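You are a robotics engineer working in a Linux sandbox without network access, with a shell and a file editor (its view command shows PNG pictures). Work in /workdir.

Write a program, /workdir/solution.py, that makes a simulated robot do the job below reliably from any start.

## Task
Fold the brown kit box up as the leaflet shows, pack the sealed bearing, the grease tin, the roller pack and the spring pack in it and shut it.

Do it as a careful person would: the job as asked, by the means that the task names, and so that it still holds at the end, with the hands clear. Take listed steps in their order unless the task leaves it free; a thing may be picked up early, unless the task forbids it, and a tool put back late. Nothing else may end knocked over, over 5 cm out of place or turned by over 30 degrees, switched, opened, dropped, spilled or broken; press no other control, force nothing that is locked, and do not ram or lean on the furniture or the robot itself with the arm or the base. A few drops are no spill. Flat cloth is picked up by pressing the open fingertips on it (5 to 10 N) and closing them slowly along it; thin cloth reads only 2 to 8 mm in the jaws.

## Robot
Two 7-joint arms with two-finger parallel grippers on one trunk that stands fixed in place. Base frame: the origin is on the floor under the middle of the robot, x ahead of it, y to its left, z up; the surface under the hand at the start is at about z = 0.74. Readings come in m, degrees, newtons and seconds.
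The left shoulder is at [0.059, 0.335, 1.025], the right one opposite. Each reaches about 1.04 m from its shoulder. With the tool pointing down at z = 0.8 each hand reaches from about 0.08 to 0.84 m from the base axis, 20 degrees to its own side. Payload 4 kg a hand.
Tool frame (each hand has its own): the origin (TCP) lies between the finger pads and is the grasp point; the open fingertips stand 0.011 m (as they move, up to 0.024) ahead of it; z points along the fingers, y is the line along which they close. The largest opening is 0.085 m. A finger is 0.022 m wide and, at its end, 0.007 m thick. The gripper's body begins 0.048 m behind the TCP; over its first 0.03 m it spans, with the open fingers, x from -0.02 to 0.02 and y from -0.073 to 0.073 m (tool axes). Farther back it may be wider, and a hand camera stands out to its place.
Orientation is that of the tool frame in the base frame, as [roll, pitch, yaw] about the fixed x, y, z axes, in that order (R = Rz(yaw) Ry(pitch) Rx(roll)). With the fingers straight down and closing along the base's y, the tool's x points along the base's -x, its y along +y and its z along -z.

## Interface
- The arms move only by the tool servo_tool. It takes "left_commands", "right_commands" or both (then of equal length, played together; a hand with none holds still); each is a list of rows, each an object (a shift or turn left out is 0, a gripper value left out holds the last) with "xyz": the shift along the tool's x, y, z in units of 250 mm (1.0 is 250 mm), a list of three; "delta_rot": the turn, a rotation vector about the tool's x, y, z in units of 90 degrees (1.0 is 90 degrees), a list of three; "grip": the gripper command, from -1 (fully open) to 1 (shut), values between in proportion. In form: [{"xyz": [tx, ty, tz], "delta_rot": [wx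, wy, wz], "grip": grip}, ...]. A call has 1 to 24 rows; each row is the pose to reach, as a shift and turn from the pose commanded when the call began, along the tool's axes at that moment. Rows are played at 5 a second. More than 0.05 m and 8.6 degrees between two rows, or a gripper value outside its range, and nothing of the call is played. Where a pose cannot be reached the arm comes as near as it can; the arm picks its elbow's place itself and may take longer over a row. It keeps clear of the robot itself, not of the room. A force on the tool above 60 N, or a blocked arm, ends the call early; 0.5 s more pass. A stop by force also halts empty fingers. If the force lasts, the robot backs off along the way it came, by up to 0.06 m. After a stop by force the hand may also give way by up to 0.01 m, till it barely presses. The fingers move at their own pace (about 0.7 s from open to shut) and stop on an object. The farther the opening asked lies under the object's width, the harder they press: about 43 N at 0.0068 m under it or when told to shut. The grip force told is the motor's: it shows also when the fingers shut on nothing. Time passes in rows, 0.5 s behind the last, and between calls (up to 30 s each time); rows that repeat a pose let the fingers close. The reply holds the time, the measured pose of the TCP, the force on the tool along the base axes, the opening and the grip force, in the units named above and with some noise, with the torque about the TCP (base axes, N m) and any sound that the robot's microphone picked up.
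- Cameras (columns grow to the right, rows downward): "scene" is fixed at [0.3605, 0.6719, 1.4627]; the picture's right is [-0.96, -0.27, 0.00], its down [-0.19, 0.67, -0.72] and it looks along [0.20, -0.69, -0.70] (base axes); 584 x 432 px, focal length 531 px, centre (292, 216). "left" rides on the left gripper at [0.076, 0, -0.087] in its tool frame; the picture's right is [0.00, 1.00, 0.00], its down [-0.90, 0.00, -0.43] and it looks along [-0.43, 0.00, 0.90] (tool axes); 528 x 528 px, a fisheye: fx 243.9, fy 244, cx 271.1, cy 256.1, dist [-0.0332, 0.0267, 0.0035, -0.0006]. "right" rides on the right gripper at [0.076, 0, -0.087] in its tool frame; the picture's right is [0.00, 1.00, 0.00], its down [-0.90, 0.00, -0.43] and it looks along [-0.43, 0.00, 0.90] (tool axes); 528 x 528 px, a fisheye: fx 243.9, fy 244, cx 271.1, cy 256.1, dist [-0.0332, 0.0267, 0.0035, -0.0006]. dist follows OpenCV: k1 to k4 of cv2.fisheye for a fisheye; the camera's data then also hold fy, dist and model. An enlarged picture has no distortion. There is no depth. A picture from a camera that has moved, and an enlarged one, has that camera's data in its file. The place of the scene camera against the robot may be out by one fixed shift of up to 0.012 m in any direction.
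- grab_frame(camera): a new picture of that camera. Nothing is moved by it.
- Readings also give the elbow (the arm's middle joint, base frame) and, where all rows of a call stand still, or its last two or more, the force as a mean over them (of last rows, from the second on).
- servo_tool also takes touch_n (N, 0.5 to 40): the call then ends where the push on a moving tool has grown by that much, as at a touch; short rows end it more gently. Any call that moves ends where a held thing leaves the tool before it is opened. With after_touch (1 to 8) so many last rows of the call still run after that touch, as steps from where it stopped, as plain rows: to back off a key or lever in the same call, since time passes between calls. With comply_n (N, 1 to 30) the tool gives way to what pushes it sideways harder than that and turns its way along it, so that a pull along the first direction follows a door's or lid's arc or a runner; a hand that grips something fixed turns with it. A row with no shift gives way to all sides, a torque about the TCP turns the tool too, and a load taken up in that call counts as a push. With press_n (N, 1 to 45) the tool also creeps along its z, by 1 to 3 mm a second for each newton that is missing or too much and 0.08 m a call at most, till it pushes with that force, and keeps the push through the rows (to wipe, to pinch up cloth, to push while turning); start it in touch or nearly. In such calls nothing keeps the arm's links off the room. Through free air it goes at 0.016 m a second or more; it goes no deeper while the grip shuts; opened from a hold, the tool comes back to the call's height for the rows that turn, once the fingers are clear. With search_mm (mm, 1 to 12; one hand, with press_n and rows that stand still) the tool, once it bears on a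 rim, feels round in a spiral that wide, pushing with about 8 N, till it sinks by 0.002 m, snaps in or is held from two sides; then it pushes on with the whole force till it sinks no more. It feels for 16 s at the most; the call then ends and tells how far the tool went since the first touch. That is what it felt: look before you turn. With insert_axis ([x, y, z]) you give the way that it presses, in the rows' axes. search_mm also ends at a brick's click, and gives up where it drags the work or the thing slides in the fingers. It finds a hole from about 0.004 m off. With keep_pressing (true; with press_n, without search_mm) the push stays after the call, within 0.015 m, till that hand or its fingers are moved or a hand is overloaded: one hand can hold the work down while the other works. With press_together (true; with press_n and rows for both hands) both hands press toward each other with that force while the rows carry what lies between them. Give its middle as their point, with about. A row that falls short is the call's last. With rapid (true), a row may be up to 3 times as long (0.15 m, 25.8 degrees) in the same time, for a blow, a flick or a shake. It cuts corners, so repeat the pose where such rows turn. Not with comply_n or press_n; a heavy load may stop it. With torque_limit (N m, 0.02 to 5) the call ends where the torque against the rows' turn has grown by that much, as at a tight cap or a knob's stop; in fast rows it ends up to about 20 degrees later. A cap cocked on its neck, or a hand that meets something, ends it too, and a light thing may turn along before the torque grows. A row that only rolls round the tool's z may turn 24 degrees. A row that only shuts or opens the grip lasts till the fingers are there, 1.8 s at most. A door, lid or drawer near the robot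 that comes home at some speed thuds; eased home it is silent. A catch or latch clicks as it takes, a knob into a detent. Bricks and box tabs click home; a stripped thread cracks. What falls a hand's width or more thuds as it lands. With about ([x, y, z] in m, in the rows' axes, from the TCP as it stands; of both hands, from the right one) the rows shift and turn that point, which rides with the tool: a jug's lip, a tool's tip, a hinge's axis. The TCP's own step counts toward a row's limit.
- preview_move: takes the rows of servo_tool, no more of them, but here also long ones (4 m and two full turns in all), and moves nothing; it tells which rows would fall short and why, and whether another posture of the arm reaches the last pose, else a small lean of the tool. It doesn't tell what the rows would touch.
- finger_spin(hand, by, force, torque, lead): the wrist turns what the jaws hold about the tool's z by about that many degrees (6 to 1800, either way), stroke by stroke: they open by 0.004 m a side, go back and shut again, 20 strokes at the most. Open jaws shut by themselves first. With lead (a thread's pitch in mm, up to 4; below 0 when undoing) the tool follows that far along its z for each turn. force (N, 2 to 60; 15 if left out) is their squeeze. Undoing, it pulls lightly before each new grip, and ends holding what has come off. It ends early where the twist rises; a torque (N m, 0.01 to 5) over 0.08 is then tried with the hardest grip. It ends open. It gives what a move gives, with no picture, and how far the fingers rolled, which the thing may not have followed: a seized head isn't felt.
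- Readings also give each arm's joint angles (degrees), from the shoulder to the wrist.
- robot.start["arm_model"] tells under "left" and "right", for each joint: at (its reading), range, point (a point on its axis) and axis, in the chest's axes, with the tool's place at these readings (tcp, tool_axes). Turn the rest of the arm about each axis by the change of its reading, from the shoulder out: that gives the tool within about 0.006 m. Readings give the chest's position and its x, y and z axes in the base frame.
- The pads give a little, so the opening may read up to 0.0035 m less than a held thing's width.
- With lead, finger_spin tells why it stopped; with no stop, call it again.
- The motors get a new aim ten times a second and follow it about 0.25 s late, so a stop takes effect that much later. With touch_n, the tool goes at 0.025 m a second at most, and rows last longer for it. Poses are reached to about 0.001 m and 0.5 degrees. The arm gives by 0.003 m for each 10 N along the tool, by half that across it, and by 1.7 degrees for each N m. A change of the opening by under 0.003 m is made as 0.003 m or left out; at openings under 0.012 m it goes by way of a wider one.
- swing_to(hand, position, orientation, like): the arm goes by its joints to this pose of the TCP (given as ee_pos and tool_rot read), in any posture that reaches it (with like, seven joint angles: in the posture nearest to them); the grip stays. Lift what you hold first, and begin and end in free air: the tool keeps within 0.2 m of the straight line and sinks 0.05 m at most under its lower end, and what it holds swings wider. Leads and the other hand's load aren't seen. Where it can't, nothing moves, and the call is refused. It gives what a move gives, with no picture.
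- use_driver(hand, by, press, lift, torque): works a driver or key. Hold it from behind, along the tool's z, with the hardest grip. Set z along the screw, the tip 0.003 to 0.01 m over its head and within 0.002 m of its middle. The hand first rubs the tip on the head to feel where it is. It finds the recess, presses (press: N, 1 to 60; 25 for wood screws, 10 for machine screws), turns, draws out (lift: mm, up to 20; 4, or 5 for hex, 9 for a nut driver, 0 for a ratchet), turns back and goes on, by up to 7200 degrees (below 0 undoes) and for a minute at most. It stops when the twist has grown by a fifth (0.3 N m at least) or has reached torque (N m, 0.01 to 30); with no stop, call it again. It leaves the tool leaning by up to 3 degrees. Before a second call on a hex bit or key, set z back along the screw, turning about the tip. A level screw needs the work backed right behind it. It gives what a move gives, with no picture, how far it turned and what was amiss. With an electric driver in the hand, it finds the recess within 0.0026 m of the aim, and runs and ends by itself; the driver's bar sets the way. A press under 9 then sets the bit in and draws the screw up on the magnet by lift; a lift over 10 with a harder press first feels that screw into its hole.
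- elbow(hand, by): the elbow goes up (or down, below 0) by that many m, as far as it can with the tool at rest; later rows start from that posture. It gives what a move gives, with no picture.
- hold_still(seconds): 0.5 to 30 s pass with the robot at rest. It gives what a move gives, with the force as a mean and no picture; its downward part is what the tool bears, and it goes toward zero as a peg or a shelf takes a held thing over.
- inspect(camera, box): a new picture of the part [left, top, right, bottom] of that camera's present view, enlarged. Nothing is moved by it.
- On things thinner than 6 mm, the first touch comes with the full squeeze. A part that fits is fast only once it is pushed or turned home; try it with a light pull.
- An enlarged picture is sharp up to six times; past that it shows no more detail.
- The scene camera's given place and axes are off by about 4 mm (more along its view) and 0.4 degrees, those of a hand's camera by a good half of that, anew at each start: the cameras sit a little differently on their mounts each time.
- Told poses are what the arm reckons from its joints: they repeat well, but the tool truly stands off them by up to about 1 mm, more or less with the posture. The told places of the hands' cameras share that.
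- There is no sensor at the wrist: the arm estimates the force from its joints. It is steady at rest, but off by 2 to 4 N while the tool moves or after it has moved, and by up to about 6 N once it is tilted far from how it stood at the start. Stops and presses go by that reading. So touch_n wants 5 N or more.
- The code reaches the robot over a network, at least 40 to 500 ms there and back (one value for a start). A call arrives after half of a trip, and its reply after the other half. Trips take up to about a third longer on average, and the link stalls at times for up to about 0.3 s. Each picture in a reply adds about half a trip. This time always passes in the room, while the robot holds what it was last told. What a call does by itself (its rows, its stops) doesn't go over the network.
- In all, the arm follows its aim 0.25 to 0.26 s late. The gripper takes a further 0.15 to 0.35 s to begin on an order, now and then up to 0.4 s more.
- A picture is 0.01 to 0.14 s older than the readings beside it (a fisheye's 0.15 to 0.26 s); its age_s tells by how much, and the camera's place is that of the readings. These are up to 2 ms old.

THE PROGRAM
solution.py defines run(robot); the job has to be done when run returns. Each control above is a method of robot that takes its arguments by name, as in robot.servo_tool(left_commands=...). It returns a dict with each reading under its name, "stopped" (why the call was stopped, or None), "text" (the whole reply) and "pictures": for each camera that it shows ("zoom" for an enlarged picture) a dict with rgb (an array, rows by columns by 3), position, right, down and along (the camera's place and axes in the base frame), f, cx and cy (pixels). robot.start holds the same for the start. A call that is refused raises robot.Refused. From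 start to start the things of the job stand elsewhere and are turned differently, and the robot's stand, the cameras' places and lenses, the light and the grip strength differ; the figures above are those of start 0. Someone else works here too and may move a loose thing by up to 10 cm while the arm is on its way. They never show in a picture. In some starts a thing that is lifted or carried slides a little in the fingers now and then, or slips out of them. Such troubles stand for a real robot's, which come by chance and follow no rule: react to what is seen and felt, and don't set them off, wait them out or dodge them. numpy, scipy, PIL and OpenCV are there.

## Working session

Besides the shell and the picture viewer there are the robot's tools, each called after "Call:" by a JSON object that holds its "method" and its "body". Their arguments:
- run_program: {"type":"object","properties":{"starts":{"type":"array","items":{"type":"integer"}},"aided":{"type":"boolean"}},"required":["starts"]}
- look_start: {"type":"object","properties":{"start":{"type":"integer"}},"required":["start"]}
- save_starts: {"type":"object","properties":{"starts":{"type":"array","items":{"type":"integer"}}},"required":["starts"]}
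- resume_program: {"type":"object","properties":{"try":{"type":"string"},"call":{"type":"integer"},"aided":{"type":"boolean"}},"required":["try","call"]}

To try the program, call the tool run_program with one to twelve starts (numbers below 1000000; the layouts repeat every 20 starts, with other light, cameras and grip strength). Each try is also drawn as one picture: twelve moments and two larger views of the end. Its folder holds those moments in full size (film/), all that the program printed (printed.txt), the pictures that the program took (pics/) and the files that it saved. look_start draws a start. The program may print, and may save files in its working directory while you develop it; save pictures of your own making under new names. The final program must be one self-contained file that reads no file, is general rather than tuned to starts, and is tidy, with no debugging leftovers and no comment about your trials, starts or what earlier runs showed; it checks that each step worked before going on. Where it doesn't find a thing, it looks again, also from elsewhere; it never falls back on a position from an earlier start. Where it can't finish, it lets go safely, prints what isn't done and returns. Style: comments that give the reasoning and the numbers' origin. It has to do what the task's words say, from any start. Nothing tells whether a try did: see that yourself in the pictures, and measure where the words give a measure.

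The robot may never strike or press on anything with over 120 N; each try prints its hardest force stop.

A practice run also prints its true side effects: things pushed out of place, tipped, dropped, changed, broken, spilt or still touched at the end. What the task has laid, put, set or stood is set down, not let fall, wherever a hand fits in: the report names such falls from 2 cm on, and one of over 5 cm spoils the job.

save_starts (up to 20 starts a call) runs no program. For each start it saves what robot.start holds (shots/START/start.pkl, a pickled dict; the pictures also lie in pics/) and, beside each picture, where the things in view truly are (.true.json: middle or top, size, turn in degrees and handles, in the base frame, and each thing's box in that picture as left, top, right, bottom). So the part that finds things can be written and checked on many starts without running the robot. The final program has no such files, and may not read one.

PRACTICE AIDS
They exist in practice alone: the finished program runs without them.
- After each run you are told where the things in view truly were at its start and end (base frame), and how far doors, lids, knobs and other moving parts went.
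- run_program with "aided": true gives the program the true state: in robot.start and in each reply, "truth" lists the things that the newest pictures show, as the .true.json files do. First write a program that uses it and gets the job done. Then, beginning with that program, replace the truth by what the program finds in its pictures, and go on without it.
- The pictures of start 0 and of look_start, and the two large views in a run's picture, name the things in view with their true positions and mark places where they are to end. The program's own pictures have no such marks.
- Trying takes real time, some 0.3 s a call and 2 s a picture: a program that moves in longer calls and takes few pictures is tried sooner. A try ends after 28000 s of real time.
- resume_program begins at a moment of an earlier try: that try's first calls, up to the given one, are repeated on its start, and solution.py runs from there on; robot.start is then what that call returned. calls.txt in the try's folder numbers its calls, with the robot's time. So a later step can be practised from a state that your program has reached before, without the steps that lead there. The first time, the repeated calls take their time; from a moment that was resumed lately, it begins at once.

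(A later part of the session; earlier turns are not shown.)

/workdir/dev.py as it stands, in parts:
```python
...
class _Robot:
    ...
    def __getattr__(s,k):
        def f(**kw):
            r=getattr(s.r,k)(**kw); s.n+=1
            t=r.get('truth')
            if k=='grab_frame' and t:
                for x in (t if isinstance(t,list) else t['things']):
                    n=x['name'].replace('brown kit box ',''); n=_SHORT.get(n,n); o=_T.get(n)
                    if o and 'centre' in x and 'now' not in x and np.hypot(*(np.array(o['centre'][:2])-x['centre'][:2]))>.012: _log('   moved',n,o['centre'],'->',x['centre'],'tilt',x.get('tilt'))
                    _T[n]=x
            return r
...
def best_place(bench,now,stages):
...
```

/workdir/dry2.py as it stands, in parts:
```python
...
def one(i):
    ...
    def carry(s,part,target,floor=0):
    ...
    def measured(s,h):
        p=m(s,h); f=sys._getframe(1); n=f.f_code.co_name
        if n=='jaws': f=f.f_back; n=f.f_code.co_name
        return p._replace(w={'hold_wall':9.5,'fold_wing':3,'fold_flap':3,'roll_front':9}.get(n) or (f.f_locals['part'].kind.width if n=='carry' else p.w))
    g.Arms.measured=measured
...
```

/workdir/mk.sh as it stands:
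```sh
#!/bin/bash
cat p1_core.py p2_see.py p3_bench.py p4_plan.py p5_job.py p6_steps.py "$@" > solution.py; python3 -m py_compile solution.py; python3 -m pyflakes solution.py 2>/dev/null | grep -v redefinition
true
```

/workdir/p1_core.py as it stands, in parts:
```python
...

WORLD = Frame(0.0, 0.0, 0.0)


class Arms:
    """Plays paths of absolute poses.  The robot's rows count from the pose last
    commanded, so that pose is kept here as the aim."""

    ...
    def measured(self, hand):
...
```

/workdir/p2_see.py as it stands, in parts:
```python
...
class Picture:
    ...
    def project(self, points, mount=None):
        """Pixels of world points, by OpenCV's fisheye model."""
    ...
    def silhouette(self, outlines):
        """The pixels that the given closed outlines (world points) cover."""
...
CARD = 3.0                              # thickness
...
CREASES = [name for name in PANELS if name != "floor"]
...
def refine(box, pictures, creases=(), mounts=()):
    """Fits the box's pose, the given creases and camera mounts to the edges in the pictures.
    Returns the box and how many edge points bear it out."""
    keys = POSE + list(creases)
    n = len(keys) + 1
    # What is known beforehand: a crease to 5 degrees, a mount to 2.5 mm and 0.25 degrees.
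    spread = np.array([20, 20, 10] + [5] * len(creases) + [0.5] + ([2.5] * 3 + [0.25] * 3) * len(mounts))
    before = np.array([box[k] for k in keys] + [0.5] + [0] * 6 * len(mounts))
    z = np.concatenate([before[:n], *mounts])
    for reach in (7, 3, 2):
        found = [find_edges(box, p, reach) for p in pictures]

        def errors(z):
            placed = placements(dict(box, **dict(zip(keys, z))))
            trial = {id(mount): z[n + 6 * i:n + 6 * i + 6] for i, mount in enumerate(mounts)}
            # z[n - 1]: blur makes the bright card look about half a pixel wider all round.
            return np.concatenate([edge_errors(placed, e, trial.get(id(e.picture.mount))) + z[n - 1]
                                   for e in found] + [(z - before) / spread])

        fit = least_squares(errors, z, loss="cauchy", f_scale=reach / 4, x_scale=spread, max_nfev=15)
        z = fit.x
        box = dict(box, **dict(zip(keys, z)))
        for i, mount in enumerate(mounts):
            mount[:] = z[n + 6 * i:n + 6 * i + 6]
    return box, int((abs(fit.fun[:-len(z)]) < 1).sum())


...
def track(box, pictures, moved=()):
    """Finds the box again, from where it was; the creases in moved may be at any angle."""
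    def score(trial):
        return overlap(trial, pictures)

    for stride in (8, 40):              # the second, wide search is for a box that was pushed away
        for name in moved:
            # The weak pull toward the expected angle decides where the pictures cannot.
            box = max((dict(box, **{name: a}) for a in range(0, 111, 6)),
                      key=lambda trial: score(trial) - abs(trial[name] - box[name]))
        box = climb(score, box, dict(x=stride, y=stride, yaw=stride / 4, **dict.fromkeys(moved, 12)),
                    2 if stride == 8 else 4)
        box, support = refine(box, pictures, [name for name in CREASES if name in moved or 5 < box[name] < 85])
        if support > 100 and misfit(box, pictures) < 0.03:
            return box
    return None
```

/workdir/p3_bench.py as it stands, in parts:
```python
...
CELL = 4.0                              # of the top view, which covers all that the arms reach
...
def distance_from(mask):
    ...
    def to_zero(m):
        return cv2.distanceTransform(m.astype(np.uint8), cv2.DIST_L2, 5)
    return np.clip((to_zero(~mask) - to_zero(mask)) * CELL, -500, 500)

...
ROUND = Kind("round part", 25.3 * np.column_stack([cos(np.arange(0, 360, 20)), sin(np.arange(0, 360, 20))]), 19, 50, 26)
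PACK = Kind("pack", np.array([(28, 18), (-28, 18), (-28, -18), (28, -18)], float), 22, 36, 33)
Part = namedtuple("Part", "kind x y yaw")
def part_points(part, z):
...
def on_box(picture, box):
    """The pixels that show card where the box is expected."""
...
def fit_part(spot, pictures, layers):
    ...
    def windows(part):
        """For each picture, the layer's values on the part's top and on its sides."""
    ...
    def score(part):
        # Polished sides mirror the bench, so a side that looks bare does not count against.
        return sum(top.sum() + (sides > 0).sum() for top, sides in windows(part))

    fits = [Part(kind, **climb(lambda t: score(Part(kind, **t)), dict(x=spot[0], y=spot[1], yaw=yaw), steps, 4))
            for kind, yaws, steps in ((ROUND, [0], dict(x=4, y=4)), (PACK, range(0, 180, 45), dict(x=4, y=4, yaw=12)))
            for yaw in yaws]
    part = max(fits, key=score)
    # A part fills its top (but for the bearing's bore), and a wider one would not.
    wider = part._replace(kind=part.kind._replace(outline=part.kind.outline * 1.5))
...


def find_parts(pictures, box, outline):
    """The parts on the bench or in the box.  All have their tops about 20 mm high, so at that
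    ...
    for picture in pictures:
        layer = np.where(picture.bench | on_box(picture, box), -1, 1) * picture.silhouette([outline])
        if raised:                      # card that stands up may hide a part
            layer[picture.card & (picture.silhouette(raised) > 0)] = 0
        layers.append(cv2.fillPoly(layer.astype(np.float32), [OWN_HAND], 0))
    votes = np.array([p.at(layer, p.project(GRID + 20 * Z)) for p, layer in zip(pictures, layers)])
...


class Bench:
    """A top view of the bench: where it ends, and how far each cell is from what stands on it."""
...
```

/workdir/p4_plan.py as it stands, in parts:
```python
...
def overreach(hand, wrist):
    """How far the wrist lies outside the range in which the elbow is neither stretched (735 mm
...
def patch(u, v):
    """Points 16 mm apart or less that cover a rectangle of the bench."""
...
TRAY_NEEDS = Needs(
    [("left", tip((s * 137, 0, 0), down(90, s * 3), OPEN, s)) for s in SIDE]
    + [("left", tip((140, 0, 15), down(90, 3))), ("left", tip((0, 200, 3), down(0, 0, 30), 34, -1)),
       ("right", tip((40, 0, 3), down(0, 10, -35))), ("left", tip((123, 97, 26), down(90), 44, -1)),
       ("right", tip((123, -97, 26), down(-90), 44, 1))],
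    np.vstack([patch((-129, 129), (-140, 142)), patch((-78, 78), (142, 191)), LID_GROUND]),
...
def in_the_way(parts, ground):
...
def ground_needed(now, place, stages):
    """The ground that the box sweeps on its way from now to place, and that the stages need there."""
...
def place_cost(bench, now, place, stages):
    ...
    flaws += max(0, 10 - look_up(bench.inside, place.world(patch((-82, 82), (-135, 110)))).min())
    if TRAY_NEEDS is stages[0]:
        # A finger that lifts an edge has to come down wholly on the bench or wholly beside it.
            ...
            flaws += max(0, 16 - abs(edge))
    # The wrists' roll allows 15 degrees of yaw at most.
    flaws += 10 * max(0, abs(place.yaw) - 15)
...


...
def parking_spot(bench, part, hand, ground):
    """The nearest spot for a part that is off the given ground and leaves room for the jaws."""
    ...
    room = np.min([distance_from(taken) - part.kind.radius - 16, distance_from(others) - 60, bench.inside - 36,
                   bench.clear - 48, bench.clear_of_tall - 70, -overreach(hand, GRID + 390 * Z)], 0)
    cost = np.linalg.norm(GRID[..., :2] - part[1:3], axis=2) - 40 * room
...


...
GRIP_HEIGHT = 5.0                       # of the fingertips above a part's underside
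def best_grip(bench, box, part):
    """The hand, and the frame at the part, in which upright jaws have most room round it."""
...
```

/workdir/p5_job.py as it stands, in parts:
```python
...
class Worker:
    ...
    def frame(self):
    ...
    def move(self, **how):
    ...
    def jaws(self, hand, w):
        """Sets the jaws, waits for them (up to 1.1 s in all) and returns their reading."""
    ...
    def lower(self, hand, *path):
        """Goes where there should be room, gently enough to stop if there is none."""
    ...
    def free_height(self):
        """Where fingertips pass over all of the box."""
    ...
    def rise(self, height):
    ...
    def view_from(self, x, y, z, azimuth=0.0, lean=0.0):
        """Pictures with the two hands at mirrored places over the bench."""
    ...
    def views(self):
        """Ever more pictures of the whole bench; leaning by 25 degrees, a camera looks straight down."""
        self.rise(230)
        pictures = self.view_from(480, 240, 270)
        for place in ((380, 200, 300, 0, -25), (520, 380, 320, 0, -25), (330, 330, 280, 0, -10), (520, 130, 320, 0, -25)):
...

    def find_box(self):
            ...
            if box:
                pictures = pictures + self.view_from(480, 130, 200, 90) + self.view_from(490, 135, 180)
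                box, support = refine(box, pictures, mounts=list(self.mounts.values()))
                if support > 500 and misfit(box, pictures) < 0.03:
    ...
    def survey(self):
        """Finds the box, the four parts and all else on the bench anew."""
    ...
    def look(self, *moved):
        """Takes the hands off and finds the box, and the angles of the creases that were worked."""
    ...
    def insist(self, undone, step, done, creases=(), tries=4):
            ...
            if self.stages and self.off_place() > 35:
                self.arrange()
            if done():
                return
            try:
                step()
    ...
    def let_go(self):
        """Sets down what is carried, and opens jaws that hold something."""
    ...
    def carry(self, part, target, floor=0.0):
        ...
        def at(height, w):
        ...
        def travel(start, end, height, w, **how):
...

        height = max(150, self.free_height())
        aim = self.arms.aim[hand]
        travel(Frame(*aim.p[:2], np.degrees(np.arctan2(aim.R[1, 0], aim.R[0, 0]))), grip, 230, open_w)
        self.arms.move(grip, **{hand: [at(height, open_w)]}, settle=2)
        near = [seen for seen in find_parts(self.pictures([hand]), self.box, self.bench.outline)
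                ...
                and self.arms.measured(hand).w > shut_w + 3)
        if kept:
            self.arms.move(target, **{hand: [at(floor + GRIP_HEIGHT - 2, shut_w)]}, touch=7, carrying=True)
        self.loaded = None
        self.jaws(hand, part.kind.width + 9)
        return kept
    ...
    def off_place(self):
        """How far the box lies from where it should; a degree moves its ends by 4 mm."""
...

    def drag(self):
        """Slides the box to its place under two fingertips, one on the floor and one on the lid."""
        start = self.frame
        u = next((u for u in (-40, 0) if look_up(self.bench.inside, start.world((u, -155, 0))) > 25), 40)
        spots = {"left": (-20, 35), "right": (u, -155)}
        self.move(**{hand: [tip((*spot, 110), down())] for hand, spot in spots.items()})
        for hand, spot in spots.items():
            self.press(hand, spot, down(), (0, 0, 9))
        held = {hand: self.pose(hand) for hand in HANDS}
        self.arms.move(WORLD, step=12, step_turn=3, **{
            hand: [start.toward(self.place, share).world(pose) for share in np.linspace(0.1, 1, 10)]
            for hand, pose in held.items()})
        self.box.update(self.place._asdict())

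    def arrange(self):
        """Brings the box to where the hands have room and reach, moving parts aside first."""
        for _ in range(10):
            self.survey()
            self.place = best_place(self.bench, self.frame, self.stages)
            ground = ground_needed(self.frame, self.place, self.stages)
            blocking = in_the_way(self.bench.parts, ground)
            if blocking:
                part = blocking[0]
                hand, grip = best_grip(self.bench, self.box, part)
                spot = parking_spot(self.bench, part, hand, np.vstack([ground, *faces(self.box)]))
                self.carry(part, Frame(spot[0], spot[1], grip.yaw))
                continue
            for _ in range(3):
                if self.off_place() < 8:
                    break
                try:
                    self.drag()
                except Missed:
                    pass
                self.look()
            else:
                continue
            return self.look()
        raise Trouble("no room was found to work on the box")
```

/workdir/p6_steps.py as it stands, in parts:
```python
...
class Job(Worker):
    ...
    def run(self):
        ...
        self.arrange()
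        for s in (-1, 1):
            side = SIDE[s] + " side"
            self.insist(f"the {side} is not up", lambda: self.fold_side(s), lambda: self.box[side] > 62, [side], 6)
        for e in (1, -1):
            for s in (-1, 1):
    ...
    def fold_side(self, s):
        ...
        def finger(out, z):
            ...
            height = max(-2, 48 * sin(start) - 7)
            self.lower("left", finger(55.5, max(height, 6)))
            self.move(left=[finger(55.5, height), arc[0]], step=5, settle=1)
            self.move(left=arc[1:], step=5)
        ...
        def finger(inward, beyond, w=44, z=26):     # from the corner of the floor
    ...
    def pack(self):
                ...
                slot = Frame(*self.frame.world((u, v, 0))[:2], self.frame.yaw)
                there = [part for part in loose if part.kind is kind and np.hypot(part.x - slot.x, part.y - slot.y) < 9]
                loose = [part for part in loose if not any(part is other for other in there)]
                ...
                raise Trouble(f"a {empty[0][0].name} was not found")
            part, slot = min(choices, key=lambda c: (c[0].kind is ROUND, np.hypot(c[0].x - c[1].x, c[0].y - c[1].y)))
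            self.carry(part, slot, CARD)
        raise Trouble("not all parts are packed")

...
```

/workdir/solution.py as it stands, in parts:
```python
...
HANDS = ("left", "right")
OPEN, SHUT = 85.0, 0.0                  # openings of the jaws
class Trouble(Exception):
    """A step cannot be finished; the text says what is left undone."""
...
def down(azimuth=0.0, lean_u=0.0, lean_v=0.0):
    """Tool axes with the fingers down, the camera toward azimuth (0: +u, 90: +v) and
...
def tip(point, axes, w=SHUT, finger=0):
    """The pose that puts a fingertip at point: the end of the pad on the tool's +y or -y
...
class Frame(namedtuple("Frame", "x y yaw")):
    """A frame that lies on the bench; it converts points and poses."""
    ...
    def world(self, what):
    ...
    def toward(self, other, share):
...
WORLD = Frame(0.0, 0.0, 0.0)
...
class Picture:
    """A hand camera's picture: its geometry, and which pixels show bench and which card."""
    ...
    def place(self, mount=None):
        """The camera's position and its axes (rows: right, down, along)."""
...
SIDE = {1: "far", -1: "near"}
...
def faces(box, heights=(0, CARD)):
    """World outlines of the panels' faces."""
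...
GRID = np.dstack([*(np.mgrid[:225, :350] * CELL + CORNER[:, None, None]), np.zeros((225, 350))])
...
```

```bash
cd /workdir
python3 - <<'E'
import re
s=open('p5_job.py').read()
i=s.index('    def drag(self):')
s=s[:i]+'''    def drag(self):
        """Slides the box to its place by its near side."""
        def grip(z, w=50):
            return tip((-81.5, 0, z), down(90), w)

        start = self.frame
        self.move(left=[grip(120), grip(65)])
        self.lower("left", grip(20))
        self.move(left=[grip(20, 8)], step=5, settle=1)
        if not 1 < self.jaws("left", SHUT) < 7:
            raise Missed
        self.arms.move(WORLD, step=12, step_turn=3, settle=2, left=[
            start.toward(self.place, share).world(grip(20, SHUT)) for share in np.linspace(0.1, 1, 10)])
        self.box.update(self.place._asdict())
        self.jaws("left", 50)

    def arrange(self):
        """Moves parts out of the way, and then the box to where the hands have room and reach.
        Flat, it offers no hold, so its near side has to be folded where it lies."""
        handle = self.box["near side"] > 55
        for _ in range(10):
            self.survey()
            self.place = best_place(self.bench, self.frame, self.stages)
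            ground = ground_needed(self.frame, self.place, self.stages)
            if not handle:
                self.place = self.frame
                ground = np.vstack([ground, self.frame.world(patch((-165, -129), (-16, 16)))])
            blocking = in_the_way(self.bench.parts, ground)
            if blocking:
                part = blocking[0]
                hand, grip = best_grip(self.bench, self.box, part)
                spot = parking_spot(self.bench, part, hand, np.vstack([ground, *faces(self.box)]))
                self.carry(part, Frame(spot[0], spot[1], grip.yaw))
                continue
            self.look()
            if self.off_place() > 12:
                try:
                    self.drag()
                except Missed:
                    self.let_go()
                self.look()
            if self.off_place() <= 12:
                return
        raise Trouble("no room was found to work on the box")
'''
s=s.replace('''        self.rise(230)
        pictures = self.view_from(480, 240, 270)''','''        self.rise(self.free_height() if self.box else 200)
        pictures = self.view_from(480, 240, 270)''')
s=s.replace('''                pictures = pictures + self.view_from(480, 130, 200, 90) + self.view_from(490, 135, 180)
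''','''                pictures = pictures + self.view_from(480, 130, 200, 90) + self.view_from(490, 135, 180) + [
                    Picture(self.robot.start["pictures"][hand], self.mounts[hand]) for hand in HANDS]
''')
s=s.replace('''        self.rise(230)
        hand, grip''','''        height = max(150, self.free_height())
        self.rise(height)
        hand, grip''').replace('''        height = max(150, self.free_height())
        aim = self.arms.aim[hand]''','''        aim = self.arms.aim[hand]''').replace('''grip, 230, open_w)
        self.arms.move(grip, **{hand: [at(height, open_w)]}, settle=2)''','''grip, height, open_w, settle=2)''')
open('p5_job.py','w').write(s)
s=open('p4_plan.py').read()
i=s.index('    if TRAY_NEEDS is stages[0]:'); j=s.index("    # The wrists' roll")
s=s[:i]+s[j:]
s=s.replace("-overreach(hand, GRID + 390 * Z)","-overreach(hand, GRID + 520 * Z)")
open('p4_plan.py','w').write(s)
s=open('p6_steps.py').read()
s=s.replace('''        self.arrange()
        for s in (-1, 1):
            side = SIDE[s] + " side"
''','''        for s in (-1, 1):
            side = SIDE[s] + " side"
            self.arrange()
''')
s=s.replace('finger(55.5, max(height, 6))','finger(53, max(height, 6))').replace('finger(55.5, height)','finger(53, height)')
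s=s.replace("self.rise(230)","self.rise(200)")
open('p6_steps.py','w').write(s)
s=open('dev.py').read()
s=s.replace("if o and 'centre' in x and","if o and 'centre' in x and 'lead' not in n and 'plug' not in n and")
open('dev.py','w').write(s)
s=open('dry2.py').read()
s=s.replace("{'hold_wall':9.5,","{'drag':3,'hold_wall':9.5,")
open('dry2.py','w').write(s)
E
./mk.sh dev.py; OMP_NUM_THREADS=1 python3 dry2.py 8 13 2>&1 | cut -c1-500
```

```text
The box is folded, packed and shut.
The box is folded, packed and shut.
8 t734 calls 371 r unreached@travel:960=98; r limit j4@travel:960=6; r unreached@carry:972=95; r limit j4@carry:972=6; r limit j4@carry:979=2; l jump@travel:960=31; l unreached@travel:960=6; l limit j4@travel:960=6; l unreached@carry:972=6; l limit j4@carry:972=6; r unreached@rise:836=16; r limit j4@rise:836=6; r jump@look:892=29
13 t733 calls 371 r limit j4@fold_wing:1278=0
```

Call:
{"method": "run_program", "body": {"starts": [10], "aided": true}}

```text
start 10: the program ran to its end; ended at 872 s after 453 calls; force stops 0; side effects: none; picture: runs/050_start10/film.png
truly, at the start (base frame, m): brown kit box middle [0.488, 0.03, 0.741], turned -170.0 degrees; sealed bearing middle [0.623, 0.344, 0.749], turned -6.0 degrees; brown kit box inside top [0.489, 0.029, 0.743], turned -170.0 degrees; grease tin middle [0.513, 0.323, 0.75], turned -162.0 degrees; roller pack middle [0.538, -0.351, 0.751], turned 155.0 degrees; spring pack middle [0.738, -0.27, 0.751], turned -7.0 degrees; brown kit box inner wall middle [0.459, 0.194, 0.741], turned to 0.0 degrees (shut 90.0, open 0.0); brown kit box wall top middle [0.464, 0.167, 0.741], turned to -0.0 degrees (shut 90.0, open 0.0); brown kit box front wall middle [0.469, 0.14,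 0.741], turned to -0.0 degrees (shut 90.0, open 0.0); brown kit box left front ear middle [0.573, 0.16, 0.741], turned to -0.0 degrees (shut 90.0, open 0.0); brown kit box right front ear middle [0.364, 0.122, 0.741], turned to -0.0 degrees (shut 90.0, open 0.0); brown kit box right back ear middle [0.404, -0.097, 0.741], turned to 0.0 degrees (shut 90.0, open 0.0); brown kit box right lid wing middle [0.433, -0.204, 0.741], turned to 0.0 degrees (shut 90.0, open 0.0); brown kit box back wall middle [0.508, -0.079, 0.741], turned to -0.0 degrees (shut 90.0, open 0.0); brown kit box lid middle [0.527, -0.183, 0.741], turned to 0.0 degrees (shut 90.0, open 0.0); brown kit box left side middle [0.593, 0.049, 0.741], turned to 0.0 degrees (shut 90.0, open 0.0)
truly, at the end (base frame, m): brown kit box middle [0.488, 0.034, 0.741], turned -171.0 degrees; sealed bearing middle [0.518, 0.062, 0.772], turned 2.0 degrees; brown kit box inside top [0.488, 0.032, 0.743], turned -171.0 degrees; grease tin middle [0.519, 0.062, 0.753], turned -154.0 degrees; roller pack middle [0.529, 0.0, 0.776], turned -171.0 degrees; spring pack middle [0.529, 0.001, 0.754], turned 9.0 degrees; brown kit box lid flap middle [0.53, -0.236, 0.867], turned to 51.3 degrees (shut 90.0, open 0.0); brown kit box lid middle [0.519, -0.164, 0.806], turned to 0.8 degrees (shut 90.0, open 0.0); brown kit box left lid wing middle [0.607, -0.146, 0.82], turned to 46.9 degrees (shut 90.0, open 0.0); brown kit box right lid wing middle [0.429, -0.173, 0.82], turned to 47.0 degrees (shut 90.0, open 0.0); brown kit box wall top middle [0.476, 0.117, 0.791], turned to 86.5 degrees (shut 90.0, open 0.0); brown kit box inner wall middle [0.476, 0.113, 0.767], turned to 92.7 degrees (shut 90.0, open 0.0); brown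 kit box front wall middle [0.475, 0.12, 0.766], turned to 89.4 degrees (shut 90.0, open 0.0); brown kit box left side middle [0.569, 0.047, 0.766], turned to 89.0 degrees (shut 90.0, open 0.0); brown kit box left back ear middle [0.554, -0.037, 0.766], turned to 95.7 degrees (shut 90.0, open 0.0); brown kit box right back ear middle [0.447, -0.054, 0.766], turned to 95.6 degrees (shut 90.0, open 0.0)
truly, parts that move: brown kit box inner wall turns from 90 (shut) to 0 (open) degrees: 0 at the start, 0 to 108.6 on the way, 92.7 at the end; brown kit box wall top turns from 90 (shut) to 0 (open) degrees: -0 at the start, -0 to 98 on the way, 86.5 at the end; brown kit box front wall turns from 90 (shut) to 0 (open) degrees: -0 at the start, -0 to 97.6 on the way, 89.4 at the end; brown kit box left front ear turns from 90 (shut) to 0 (open) degrees: -0 at the start, -0.1 to 169.4 on the way, 89.6 at the end; brown kit box right front ear turns from 90 (shut) to 0 (open) degrees: -0 at the start, -0 to 172 on the way, 89.6 at the end; brown kit box right back ear turns from 90 (shut) to 0 (open) degrees: 0 at the start, -0.1 to 170.6 on the way, 95.6 at the end; brown kit box right lid wing turns from 90 (shut) to 0 (open) degrees: 0 at the start, 0 to 94.7 on the way, 47 at the end; brown kit box back wall turns from 90 (shut) to 0 (open) degrees: -0 at the start, -0.3 to 29.8 on the way, 29.2 at the end
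solution.py:471: RuntimeWarning: overflow encountered in multiply
  return np.clip((to_zero(~mask) - to_zero(mask)) * CELL, -500, 500)
Not done: the box and its parts were not found again
```

```bash
cd /workdir; cat $(ls -d runs/* | tail -1)/log.txt | cut -c1-150 | head -60
```

```text
#0 c20 t38 arrange/survey (488,31,10) err(-0.5,1.1,-0.3) 
   place [488.  31.  10.] cost 150 [('p', 536, -351), ('p', 734, -270), ('r', 512, 324), ('r', 622, 343)]
   carry p [ 536. -351.  -24.] -> [ 732. -348.  -24.] True
   moved roller pack [0.538, -0.351, 0.751] -> [0.735, -0.349, 0.751] tilt 0
#1 c37 t67 arrange/survey (487,31,10) err(-0.5,1.2,-0.3) 
   place [488.  32.   0.] cost 91 [('p', 734, -270), ('p', 730, -348), ('r', 513, 324), ('r', 623, 343)]
#2 c40 t74 arrange/look (488,31,10) err(-0.3,1.0,-0.3) 
#3 c56 t104 look (489,32,9) err(-0.3,0.6,-0.4) Ns=27/27 
#4 c71 t135 look (489,31,10) err(-0.4,0.4,-0.4) Ns=69/68 
#5 c77 t141 arrange/survey (488,32,10) err(-0.6,1.0,-0.4) 
   place [488.  32.  10.] cost 29 [('p', 734, -270), ('p', 732, -348), ('r', 513, 324), ('r', 622, 343)]
#6 c80 t147 arrange/look (489,32,9) err(-0.4,0.6,-0.4) 
#7 c96 t177 look (489,32,10) err(-0.3,1.1,-0.4) Fs=29/0 
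#8 c111 t206 look (489,32,10) err(-1.3,0.2,-0.3) Fs=68/0 
#9 c127 t238 look (489,32,10) err(-1.0,0.3,-0.3) Nf=94/92 
#10 c143 t270 look (489,32,10) err(-0.8,0.3,-0.3) Ff=93/91 
#11 c159 t304 look (489,32,10) err(-0.6,0.3,-0.3) Nb=91/92 
#12 c175 t336 look (489,32,10) err(-0.7,0.3,-0.3) Fb=90/92 
#13 c192 t364 look (489,32,10) err(-0.6,0.9,-0.3) F=5/-0 T=0/6 I=4/9 
#14 c210 t397 look (490,32,10) err(-0.4,0.7,-0.3) F=51/49 I=15/10 
#15 c242 t461 look (489,35,9) err(-0.8,-0.4,-0.5) F=91/90 T=368/80 I=48/100 Fs=90/0 Ns=90/89 
    seat_tabs:1229 heard: click, click
#16 c253 t475 look (489,35,9) err(-0.7,-0.1,-0.5) T=90/90 I=90/90 
#17 c259 t481 arrange/survey (489,35,9) err(-0.7,0.1,-0.5) 
   place [489.  35.   9.] cost 28 [('p', 734, -270), ('p', 732, -348), ('r', 512, 324), ('r', 622, 343)]
#18 c262 t488 arrange/look (489,35,9) err(-1.4,-0.0,-0.5) 
#19 c289 t547 look (488,35,9) err(-0.9,0.9,-0.0) B=26/26 L=-0/0 Nb=90/96 
#20 c307 t586 look (488,35,9) err(-1.5,1.0,-0.4) B=30/29 L=1/1 Fw=50/47 
#21 c325 t627 look (487,35,9) err(-1.9,0.7,-0.2) B=31/30 L=1/1 Nw=50/47 
#22 c343 t664 look (487,35,8) err(-1.0,0.9,-0.4) B=30/29 L=-0/1 P=51/51 
#23 c349 t669 pack/survey (487,35,8) err(-0.6,0.9,-0.4) 
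   carry p [ 733. -269.   -6.] -> [527.   2.   8.] True
   moved spring pack [0.738, -0.27, 0.751] -> [0.529, 0.002, 0.754] tilt 0
#24 c366 t706 pack/survey (488,35,8) err(-0.3,0.7,-0.4) 
#25 c369 t710 pack/survey (488,35,8) err(-0.3,0.8,-0.4) 
#26 c372 t716 pack/survey (487,35,8) err(-0.5,0.6,-0.3) 
#27 c375 t722 pack/survey (487,35,8) err(-0.5,1.3,-0.4) Fs=90/89 
   carry p [ 731. -348.  -24.] -> [527.   3.   8.] True
   moved roller pack [0.735, -0.349, 0.751] -> [0.529, 0.003, 0.776] tilt 0
#28 c392 t760 pack/survey (487,35,8) err(-0.7,1.0,-0.3) 
#29 c395 t764 pack/survey (487,35,8) err(-0.6,1.0,-0.3) 
#30 c398 t770 pack/survey (487,35,8) err(-0.6,0.8,-0.3) 
#31 c401 t775 pack/survey (487,36,8) err(-0.6,1.5,-0.3) 
   carry r [514. 324.   0.] -> [517.  62.   8.] True
   moved grease tin [0.513, 0.323, 0.75] -> [0.519, 0.062, 0.753] tilt 0
#32 c418 t807 pack/survey (487,35,8) err(-0.5,0.8,-0.4) 
#33 c421 t811 pack/survey (487,35,8) err(-0.5,0.9,-0.3) 
#34 c424 t816 pack/survey (487,35,8) err(-0.7,0.8,-0.3) 
#35 c427 t823 pack/survey (487,35,8) err(-0.7,1.4,-0.3) 
   carry r [623. 344.   0.] -> [517.  62.   8.] True
   moved sealed bearing [0.623, 0.344, 0.749] -> [0.518, 0.062, 0.772] tilt 0
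#36 c444 t857 pack/survey (487,35,8) err(-0.7,0.7,-0.4) 
#37 c447 t861 pack/survey (487,35,8) err(-0.6,0.8,-0.4) 
#38 c450 t866 pack/survey (487,35,8) err(-0.7,0.6,-0.3) 
#39 c453 t872 pack/survey (487,35,8) err(-0.7,1.3,-0.4) 
```

```bash
cd /workdir; cat > lk.py <<'E'
"""helpers to replay saved looks: from lk import *"""
import pickle,glob,sys
exec(''.join(open('/workdir/'+f).read() for f in('p1_core.py','p2_see.py','p3_bench.py','p4_plan.py')))
def looks(run): return pickle.load(open(glob.glob(f'/workdir/runs/{run:03d}_*/looks.pkl')[0],'rb'))
def pics(d): return [Picture(dict(p,rgb=cv2.imdecode(p['rgb'],1)),m) for p,m in d['pics']]
def crop(p,centre,r,size=260,overlay=None,masks=False):
    x,y=p.project(np.array(centre,float)); im=np.ascontiguousarray(p.data['rgb'][...,::-1])
    if masks: im=np.uint8(p.bench[...,None]*np.array([60,160,60])+p.card[...,None]*np.array([60,140,220]))
    k=size/(2*r); M=np.array([[k,0,size/2-k*x],[0,k,size/2-k*y]]); im=cv2.warpAffine(im,M,(size,size))
    for o in overlay or []: cv2.polylines(im,[np.int32((p.project(o)*k+M[:,2])*8)],True,(255,0,0),1,cv2.LINE_AA,3)
    return im
def save(rows): cv2.imwrite('/workdir/pics/a.png',np.vstack([np.hstack(r) for r in rows]))
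E
python3 - <<'E'
from lk import *
d=looks(50)[35]; P=pics(d); b=d['box']; c=(b['x'],b['y'],20)
I=[0,1,2,3,8]
save([[crop(P[i],c,90,240) for i in I],[crop(P[i],c,90,240,masks=True) for i in I]])
E
```

```text
(no output)
```

View /workdir/pics/a.png

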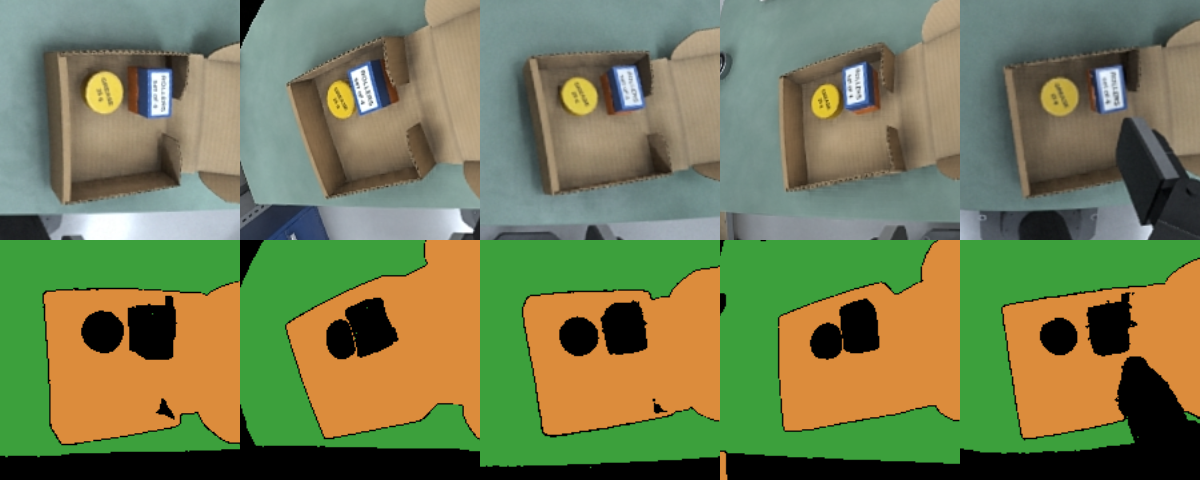

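```bash
cd /workdir; python3 - <<'E' 2>&1 | tail -20
from lk import *
import lk
d=looks(50)[24]; P=pics(d); b=d['box']; B=Bench(P,b)
f=lk.fit_part
def g(spot,pictures,layers):
    r=f(spot,pictures,layers); print(spot,r and r[1:],[float(p.at(l,p.project(np.array([[[*spot,20.]]])))[0,0]) for p,l in zip(pictures,layers)]); return r
lk.fit_part=g
print([(p.kind.name,p.x,p.y) for p in lk.find_parts(P,b,B.outline)], [(p.kind.name,p.x,p.y) for p in B.parts])
E
```

```text
[ 428. -524.] None [0.0, 1.0, 0.0, 1.0]
[ 428. -484.] None [0.0, 1.0, 0.0, 1.0]
[ 428. -436.] None [0.0, 1.0, 1.0, 1.0]
[512. 324.] (np.float64(513.0), np.float64(324.5), 0) [1.0, 1.0, 1.0, 1.0]
[532.   0.] None [1.0, 1.0, 1.0, 1.0]
[620. 340.] (np.float64(622.5), np.float64(343.0), 0) [-1.0, 1.0, -1.0, 1.0]
[ 708. -528.] None [0.0, 1.0, 1.0, 1.0]
[ 704. -484.] None [0.0, 1.0, 1.0, 1.0]
[ 720. -344.] (np.float64(730.0), np.float64(-349.0), np.float64(-25.5)) [0.0, 1.0, 1.0, 1.0]
[('round part', np.float64(513.0), np.float64(324.5)), ('round part', np.float64(622.5), np.float64(343.0)), ('pack', np.float64(730.0), np.float64(-349.0))] [('pack', np.float64(730.0), np.float64(-349.0)), ('round part', np.float64(513.0), np.float64(324.5)), ('round part', np.float64(622.5), np.float64(343.0))]
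```

```bash
cd /workdir; python3 - <<'E'
s=open('p3_bench.py').read()
i=s.index("    # A part fills its top (but"); j=s.index("def find_parts")
s=s[:i]+'''    # A part fills its top (but for the bearing's bore), and little of the ground round it.
    wider = part._replace(kind=part.kind._replace(outline=part.kind.outline * 1.5))
    top = np.concatenate([[]] + [top for top, _ in windows(part)])
    own, more = (np.concatenate([[]] + [np.concatenate(both) for both in windows(p)]) > 0 for p in (part, wider))
    if top.sum() > max(100, 0.55 * abs(top).sum()) and more.sum() - own.sum() < 0.4 * (len(more) - len(own)):
        return part
    return None


'''+s[j:]
s=s.replace('''        return cv2.distanceTransform(m.astype(np.uint8), cv2.DIST_L2, 5)
    return np.clip((to_zero(~mask) - to_zero(mask)) * CELL, -500, 500)''','''        return np.minimum(cv2.distanceTransform(m.astype(np.uint8), cv2.DIST_L2, 5), 200)
    return (to_zero(~mask) - to_zero(mask)) * CELL''')
open('p3_bench.py','w').write(s)
s=open('p2_see.py').read()
s=s.replace('''x_scale=spread, max_nfev=15)''','''x_scale=spread, max_nfev=15,
                            bounds=(before - 5 * spread, before + 5 * spread))''')
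s=s.replace('''        box, support = refine(box, pictures, [name for name in CREASES if name in moved or 5 < box[name] < 85])''','''        loose = [name for name in CREASES if name in moved or (5 < box[name] < 85 and name != "wall top")]
        box, support = refine(box, pictures, loose)''')
open('p2_see.py','w').write(s)
s=open('p5_job.py').read()
s=s.replace('''        if kept:
            self.arms.move(target, **{hand: [at(floor + GRIP_HEIGHT - 2, shut_w)]}, touch=7, carrying=True)
        self.loaded = None
''','''        if kept and set_down(target, floor) > 14 and self.arms.measured(hand).w > shut_w + 3:
            # It has come down on something as high as a part, so it goes back.
            kept = False
            if self.arms.move(target, **{hand: [at(height, shut_w)]}, carrying=True):
                travel(target, grip, height, shut_w, step=25, carrying=True)
                set_down(grip, base)
        self.loaded = None
''')
s=s.replace('''        aim = self.arms.aim[hand]
        travel(Frame''','''        def set_down(frame, ground):
            """Returns how much too high the part was stopped."""
            self.arms.move(frame, **{hand: [at(ground + GRIP_HEIGHT - 2, shut_w)]}, touch=7, carrying=True)
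            return self.arms.measured(hand).p[2] - at(ground + GRIP_HEIGHT, shut_w).p[2]

        aim = self.arms.aim[hand]
        travel(Frame''')
open('p5_job.py','w').write(s)
s=open('p6_steps.py').read()
s=s.replace('''            part, slot = min(choices, key=lambda c: (c[0].kind is ROUND, np.hypot(c[0].x - c[1].x, c[0].y - c[1].y)))
            self.carry(part, slot, CARD)
''','''
            def rank(part, slot):
                # A part that has slipped into the box may lie in another's slot.
                blocked = any(apart(other, slot) < 50 for other in loose if other is not part)
                return blocked, apart(part, self.frame) > 90, part.kind is ROUND, apart(part, slot)

            self.carry(*min(choices, key=lambda choice: rank(*choice)), CARD)
''').replace("np.hypot(part.x - slot.x, part.y - slot.y) < 9","apart(part, slot) < 9")
open('p6_steps.py','w').write(s)
s=open('p1_core.py').read()
s=s.replace('''WORLD = Frame(0.0, 0.0, 0.0)
''','''WORLD = Frame(0.0, 0.0, 0.0)


def apart(a, b):
    return np.hypot(a.x - b.x, a.y - b.y)
''')
open('p1_core.py','w').write(s)
import re
for f in('p3_bench.py','p4_plan.py','p5_job.py'):
    s=open(f).read()
    s=re.sub(r'np\.hypot\(([\w.]+)\.x - ([\w.]+)\.x, \1\.y - \2\.y\)',r'apart(\1, \2)',s)
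    open(f,'w').write(s)
E
python3 - <<'E' 2>&1 | tail -20
from lk import *
D=looks(50)
for k in (0,23,24,28,32,36):
    d=D[k]; P=pics(d); b=d['box']; B=Bench(P,b); print(k,[(p.kind.name[0],round(p.x),round(p.y)) for p in find_parts(P,b,B.outline)])
E
python3 t_map.py 1 3 4 8 13 14 18 19 | cut -d' ' -f1,9-; ./mk.sh dev.py
```

```text
0 [('r', 512, 324), ('p', 536, -351), ('r', 622, 343), ('p', 734, -270)]
23 [('r', 512, 324), ('r', 622, 344), ('p', 732, -348), ('p', 733, -269)]
24 [('r', 513, 324), ('r', 622, 343), ('p', 730, -349)]
28 [('r', 512, 324), ('p', 528, 4), ('r', 622, 343)]
32 [('p', 530, 2), ('r', 519, 62), ('r', 622, 343)]
36 [('p', 527, 11)]
1 t 0.4 1.2 2.6  spr:p 4/-1 rol:p 2/-0 gre:r 0 sea:r 1
3 0.2 0.7 1.5  rol:p 2/-2 spr:p 3/-1 sea:r 2 gre:r 2
4 t 0.2 0.5 0.9  rol:p 1/0 spr:p 4/-2 gre:r 2 sea:r 1
8 0.2 0.6 0.4  rol:p 3/-2 spr:p 5/1 sea:r 2 gre:r 1
13 0.001 t 0.3 0.8 0.6  spr:p 3/-2 rol:p 2/0 sea:r 1 gre:r 1
14 0.000 t 0.2 0.7 1.2  spr:p 2/-2 rol:p 1/-2 gre:r 3 sea:r 3
18 0.3 0.6 1.1  spr:p 4/-0 rol:p 4/-1 sea:r 0 gre:r 2
19 0.7 0.8  spr:p 3/-5 rol:p 2/1 gre:r 1 sea:r 2
```

```bash
cd /workdir; python3 - <<'E' 2>&1 | tail -20
from lk import *
D=looks(50); P=pics(D[24]); Q=pics(D[23]); c=(529,2,20); e=(738,-270,20)
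o=[part_points(Part(PACK,529,2,9),25)]; o2=[part_points(Part(PACK,738,-270,-7),22)]
save([[crop(P[i],c,35,200,o,m) for i in (0,1,2,3)]+[crop(Q[i],e,35,200,o2,m) for i in (1,3)] for m in (0,1)])
p=P[0]
for q in ((0,16,25),(0,-16,25),(26,0,25),(0,18,14),(0,40,3),(-50,0,3)):
    x,y=p.project(Frame(529,2,9).world(q)).round().astype(int); print(q,p.data['rgb'][y,x],[round(float(a[y,x]),2) for a in (p.red,p.blue,p.light)])
E
```

```text
(0, 16, 25) [218 155 102] [0.5, -0.35, 0.99]
(0, -16, 25) [193 137  94] [0.52, -0.38, 0.77]
(26, 0, 25) [179 119  76] [0.57, -0.39, 0.73]
(0, 18, 14) [112  61  28] [0.78, -0.68, 0.39]
(0, 40, 3) [163 146 118] [0.3, -0.2, 0.91]
(-50, 0, 3) [158 141 114] [0.3, -0.19, 0.89]
```

View /workdir/pics/a.png

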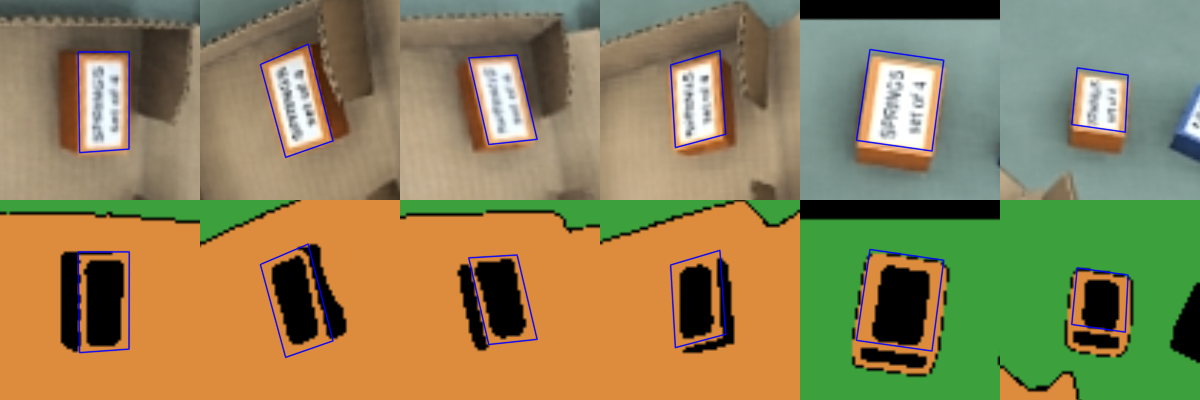

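```bash
cd /workdir; python3 - <<'E'
s=open('p3_bench.py').read()
s=s.replace('''        layer = np.where(picture.bench | on_box(picture, box), -1, 1) * picture.silhouette([outline])
        if raised:                      # card that stands up may hide a part
            layer[picture.card & (picture.silhouette(raised) > 0)] = 0
''','''        # The orange pack is redder than card, but for a thin line where it blurs into its label.
        bare = picture.bench | (on_box(picture, box) & (picture.red < 0.43))
        bare = cv2.morphologyEx(bare.astype(np.uint8), cv2.MORPH_OPEN, np.ones((3, 3))) > 0
        layer = np.where(bare, -1, 1) * picture.silhouette([outline])
        if raised:                      # card that stands up may hide a part
            layer[bare & (picture.silhouette(raised) > 0)] = 0
''')
open('p3_bench.py','w').write(s)
E
python3 - <<'E' 2>&1 | tail -20
from lk import *
D=looks(50)
for k in (23,24,25,26,28,32,36):
    d=D[k]; P=pics(d); b=d['box']; B=Bench(P,b); print(k,[(p.kind.name[0],round(p.x),round(p.y)) for p in find_parts(P,b,B.outline)])
E
./mk.sh dev.py
```

```text
23 [('r', 512, 324), ('r', 622, 344), ('p', 732, -348), ('p', 733, -269)]
24 [('r', 513, 324), ('p', 528, 4), ('r', 622, 343), ('p', 730, -350)]
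25 [('r', 514, 324), ('p', 528, 4), ('r', 622, 344), ('p', 731, -348)]
26 [('r', 514, 324), ('p', 528, 4), ('r', 622, 344), ('p', 731, -348)]
28 [('r', 512, 324), ('p', 528, 2), ('r', 622, 343)]
32 [('p', 528, 4), ('r', 622, 343)]
36 [('p', 528, 6)]
```

Call:
{"method": "run_program", "body": {"starts": [8], "aided": true}}

```text
start 8: the program ran to its end; ended at 215 s after 121 calls; force stops 0; side effects: none; picture: runs/051_start8/film.png
truly, at the start (base frame, m): brown kit box middle [0.586, 0.17, 0.741], turned 168.0 degrees; sealed bearing middle [0.491, 0.392, 0.749], turned 53.0 degrees; brown kit box inside top [0.586, 0.168, 0.743], turned 168.0 degrees; grease tin middle [0.763, 0.349, 0.75], turned 43.0 degrees; roller pack middle [0.446, -0.204, 0.751], turned -106.0 degrees; spring pack middle [0.774, -0.242, 0.751], turned -151.0 degrees; brown kit box right front ear middle [0.507, 0.302, 0.741], turned to -0.0 degrees (shut 90.0, open 0.0); brown kit box inner wall middle [0.622, 0.333, 0.741], turned to 0.0 degrees (shut 90.0, open 0.0); brown kit box wall top middle [0.616, 0.306, 0.741], turned to -0.0 degrees (shut 90.0, open 0.0); brown kit box lid flap middle [0.519, -0.142, 0.741], turned to 0.0 degrees (shut 90.0, open 0.0); brown kit box front wall middle [0.61, 0.278, 0.741], turned to -0.0 degrees (shut 90.0, open 0.0); brown kit box lid middle [0.54, -0.043, 0.741], turned to 0.0 degrees (shut 90.0, open 0.0); brown kit box right side middle [0.483, 0.192, 0.741], turned to 0.0 degrees (shut 90.0, open 0.0); brown kit box left lid wing middle [0.633, -0.066, 0.741], turned to 0.0 degrees (shut 90.0, open 0.0); brown kit box right lid wing middle [0.446, -0.025, 0.741], turned to 0.0 degrees (shut 90.0, open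 0.0); yellow plug middle [0.469, -0.352, 0.747], turned -90.0 degrees
truly, at the end (base frame, m): brown kit box middle [0.592, 0.169, 0.741], turned 168.0 degrees; sealed bearing middle [0.491, 0.392, 0.749], turned 53.0 degrees; brown kit box inside top [0.592, 0.167, 0.743], turned 168.0 degrees; grease tin middle [0.763, 0.349, 0.75], turned 43.0 degrees; roller pack middle [0.433, -0.279, 0.751], turned -106.0 degrees; spring pack middle [0.774, -0.242, 0.751], turned -151.0 degrees; brown kit box right front ear middle [0.515, 0.301, 0.754], turned to 0.0 degrees (shut 90.0, open 0.0); brown kit box right back ear middle [0.468, 0.082, 0.754], turned to 0.1 degrees (shut 90.0, open 0.0); brown kit box wall top middle [0.621, 0.305, 0.742], turned to 0.0 degrees (shut 90.0, open 0.0); brown kit box front wall middle [0.615, 0.278, 0.742], turned to 0.1 degrees (shut 90.0, open 0.0); brown kit box inner wall middle [0.627, 0.332, 0.742], turned to -0.0 degrees (shut 90.0, open 0.0); brown kit box back wall middle [0.568, 0.06, 0.742], turned to 0.1 degrees (shut 90.0, open 0.0); brown kit box right lid wing middle [0.451, -0.026, 0.742], turned to -0.0 degrees (shut 90.0, open 0.0); brown kit box lid middle [0.546, -0.043, 0.742], turned to -0.1 degrees (shut 90.0, open 0.0); brown kit box right side middle [0.491, 0.191, 0.754], turned to 29.9 degrees (shut 90.0, open 0.0); brown kit box left front ear middle [0.719, 0.256, 0.742], turned to 0.0 degrees (shut 90.0, open 0.0)
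truly, parts that move: brown kit box right front ear turns from 90 (shut) to 0 (open) degrees: -0 at the start, -0 to -0 on the way, 0 at the end; brown kit box inner wall turns from 90 (shut) to 0 (open) degrees: 0 at the start, 0 to 0 on the way, -0 at the end; brown kit box wall top turns from 90 (shut) to 0 (open) degrees: -0 at the start, -0 to -0 on the way, 0 at the end; brown kit box lid flap turns from 90 (shut) to 0 (open) degrees: 0 at the start, 0 to 0 on the way, 0 at the end; brown kit box front wall turns from 90 (shut) to 0 (open) degrees: -0 at the start, -0 to 0.2 on the way, 0.1 at the end; brown kit box lid turns from 90 (shut) to 0 (open) degrees: 0 at the start, -0.1 to 0 on the way, -0.1 at the end; brown kit box right side turns from 90 (shut) to 0 (open) degrees: 0 at the start, 0 to 65.3 on the way, 29.9 at the end; brown kit box left lid wing turns from 90 (shut) to 0 (open) degrees: 0 at the start, 0 to 0.3 on the way, 0.3 at the end
Not done: the near side is not up
```

```bash
cd /workdir; cat $(ls -d runs/* | tail -1)/log.txt | cut -c1-130 | head -60
```

```text
#0 c20 t36 arrange/survey (586,171,-12) err(-0.4,0.8,-0.3) 
   place [534. 143. -12.] cost 276 [('p', 444, -202), ('p', 770, -242), ('r', 490, 392), ('r', 762, 350)]
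   carry p [ 444. -202.   74.] -> [ 432. -280.   74.] True
   moved roller pack [0.446, -0.204, 0.751] -> [0.433, -0.279, 0.751] tilt 0
#1 c37 t65 arrange/survey (586,171,-12) err(-0.2,1.0,-0.3) 
   place [534. 143. -12.] cost 156 [('p', 770, -242), ('p', 430, -279), ('r', 490, 393), ('r', 763, 350)]
#2 c40 t70 arrange/look (585,170,-12) err(-0.6,0.3,-0.4) 
#3 c52 t90 look (585,170,-12) err(-0.8,0.0,-0.4) Ns=-1/0 
#4 c68 t120 look (590,169,-13) err(-1.3,0.3,-0.3) Ns=45/10 
#5 c80 t141 look (590,169,-13) err(-1.1,0.3,-0.3) Ns=11/10 
#6 c92 t162 look (590,170,-13) err(-1.4,0.5,-0.2) Ns=10/10 
#7 c108 t193 look (591,169,-12) err(-1.0,0.2,-0.3) Ns=25/30 
#8 c120 t213 look (591,170,-12) err(-0.9,0.9,-0.3) Ns=25/30 
```

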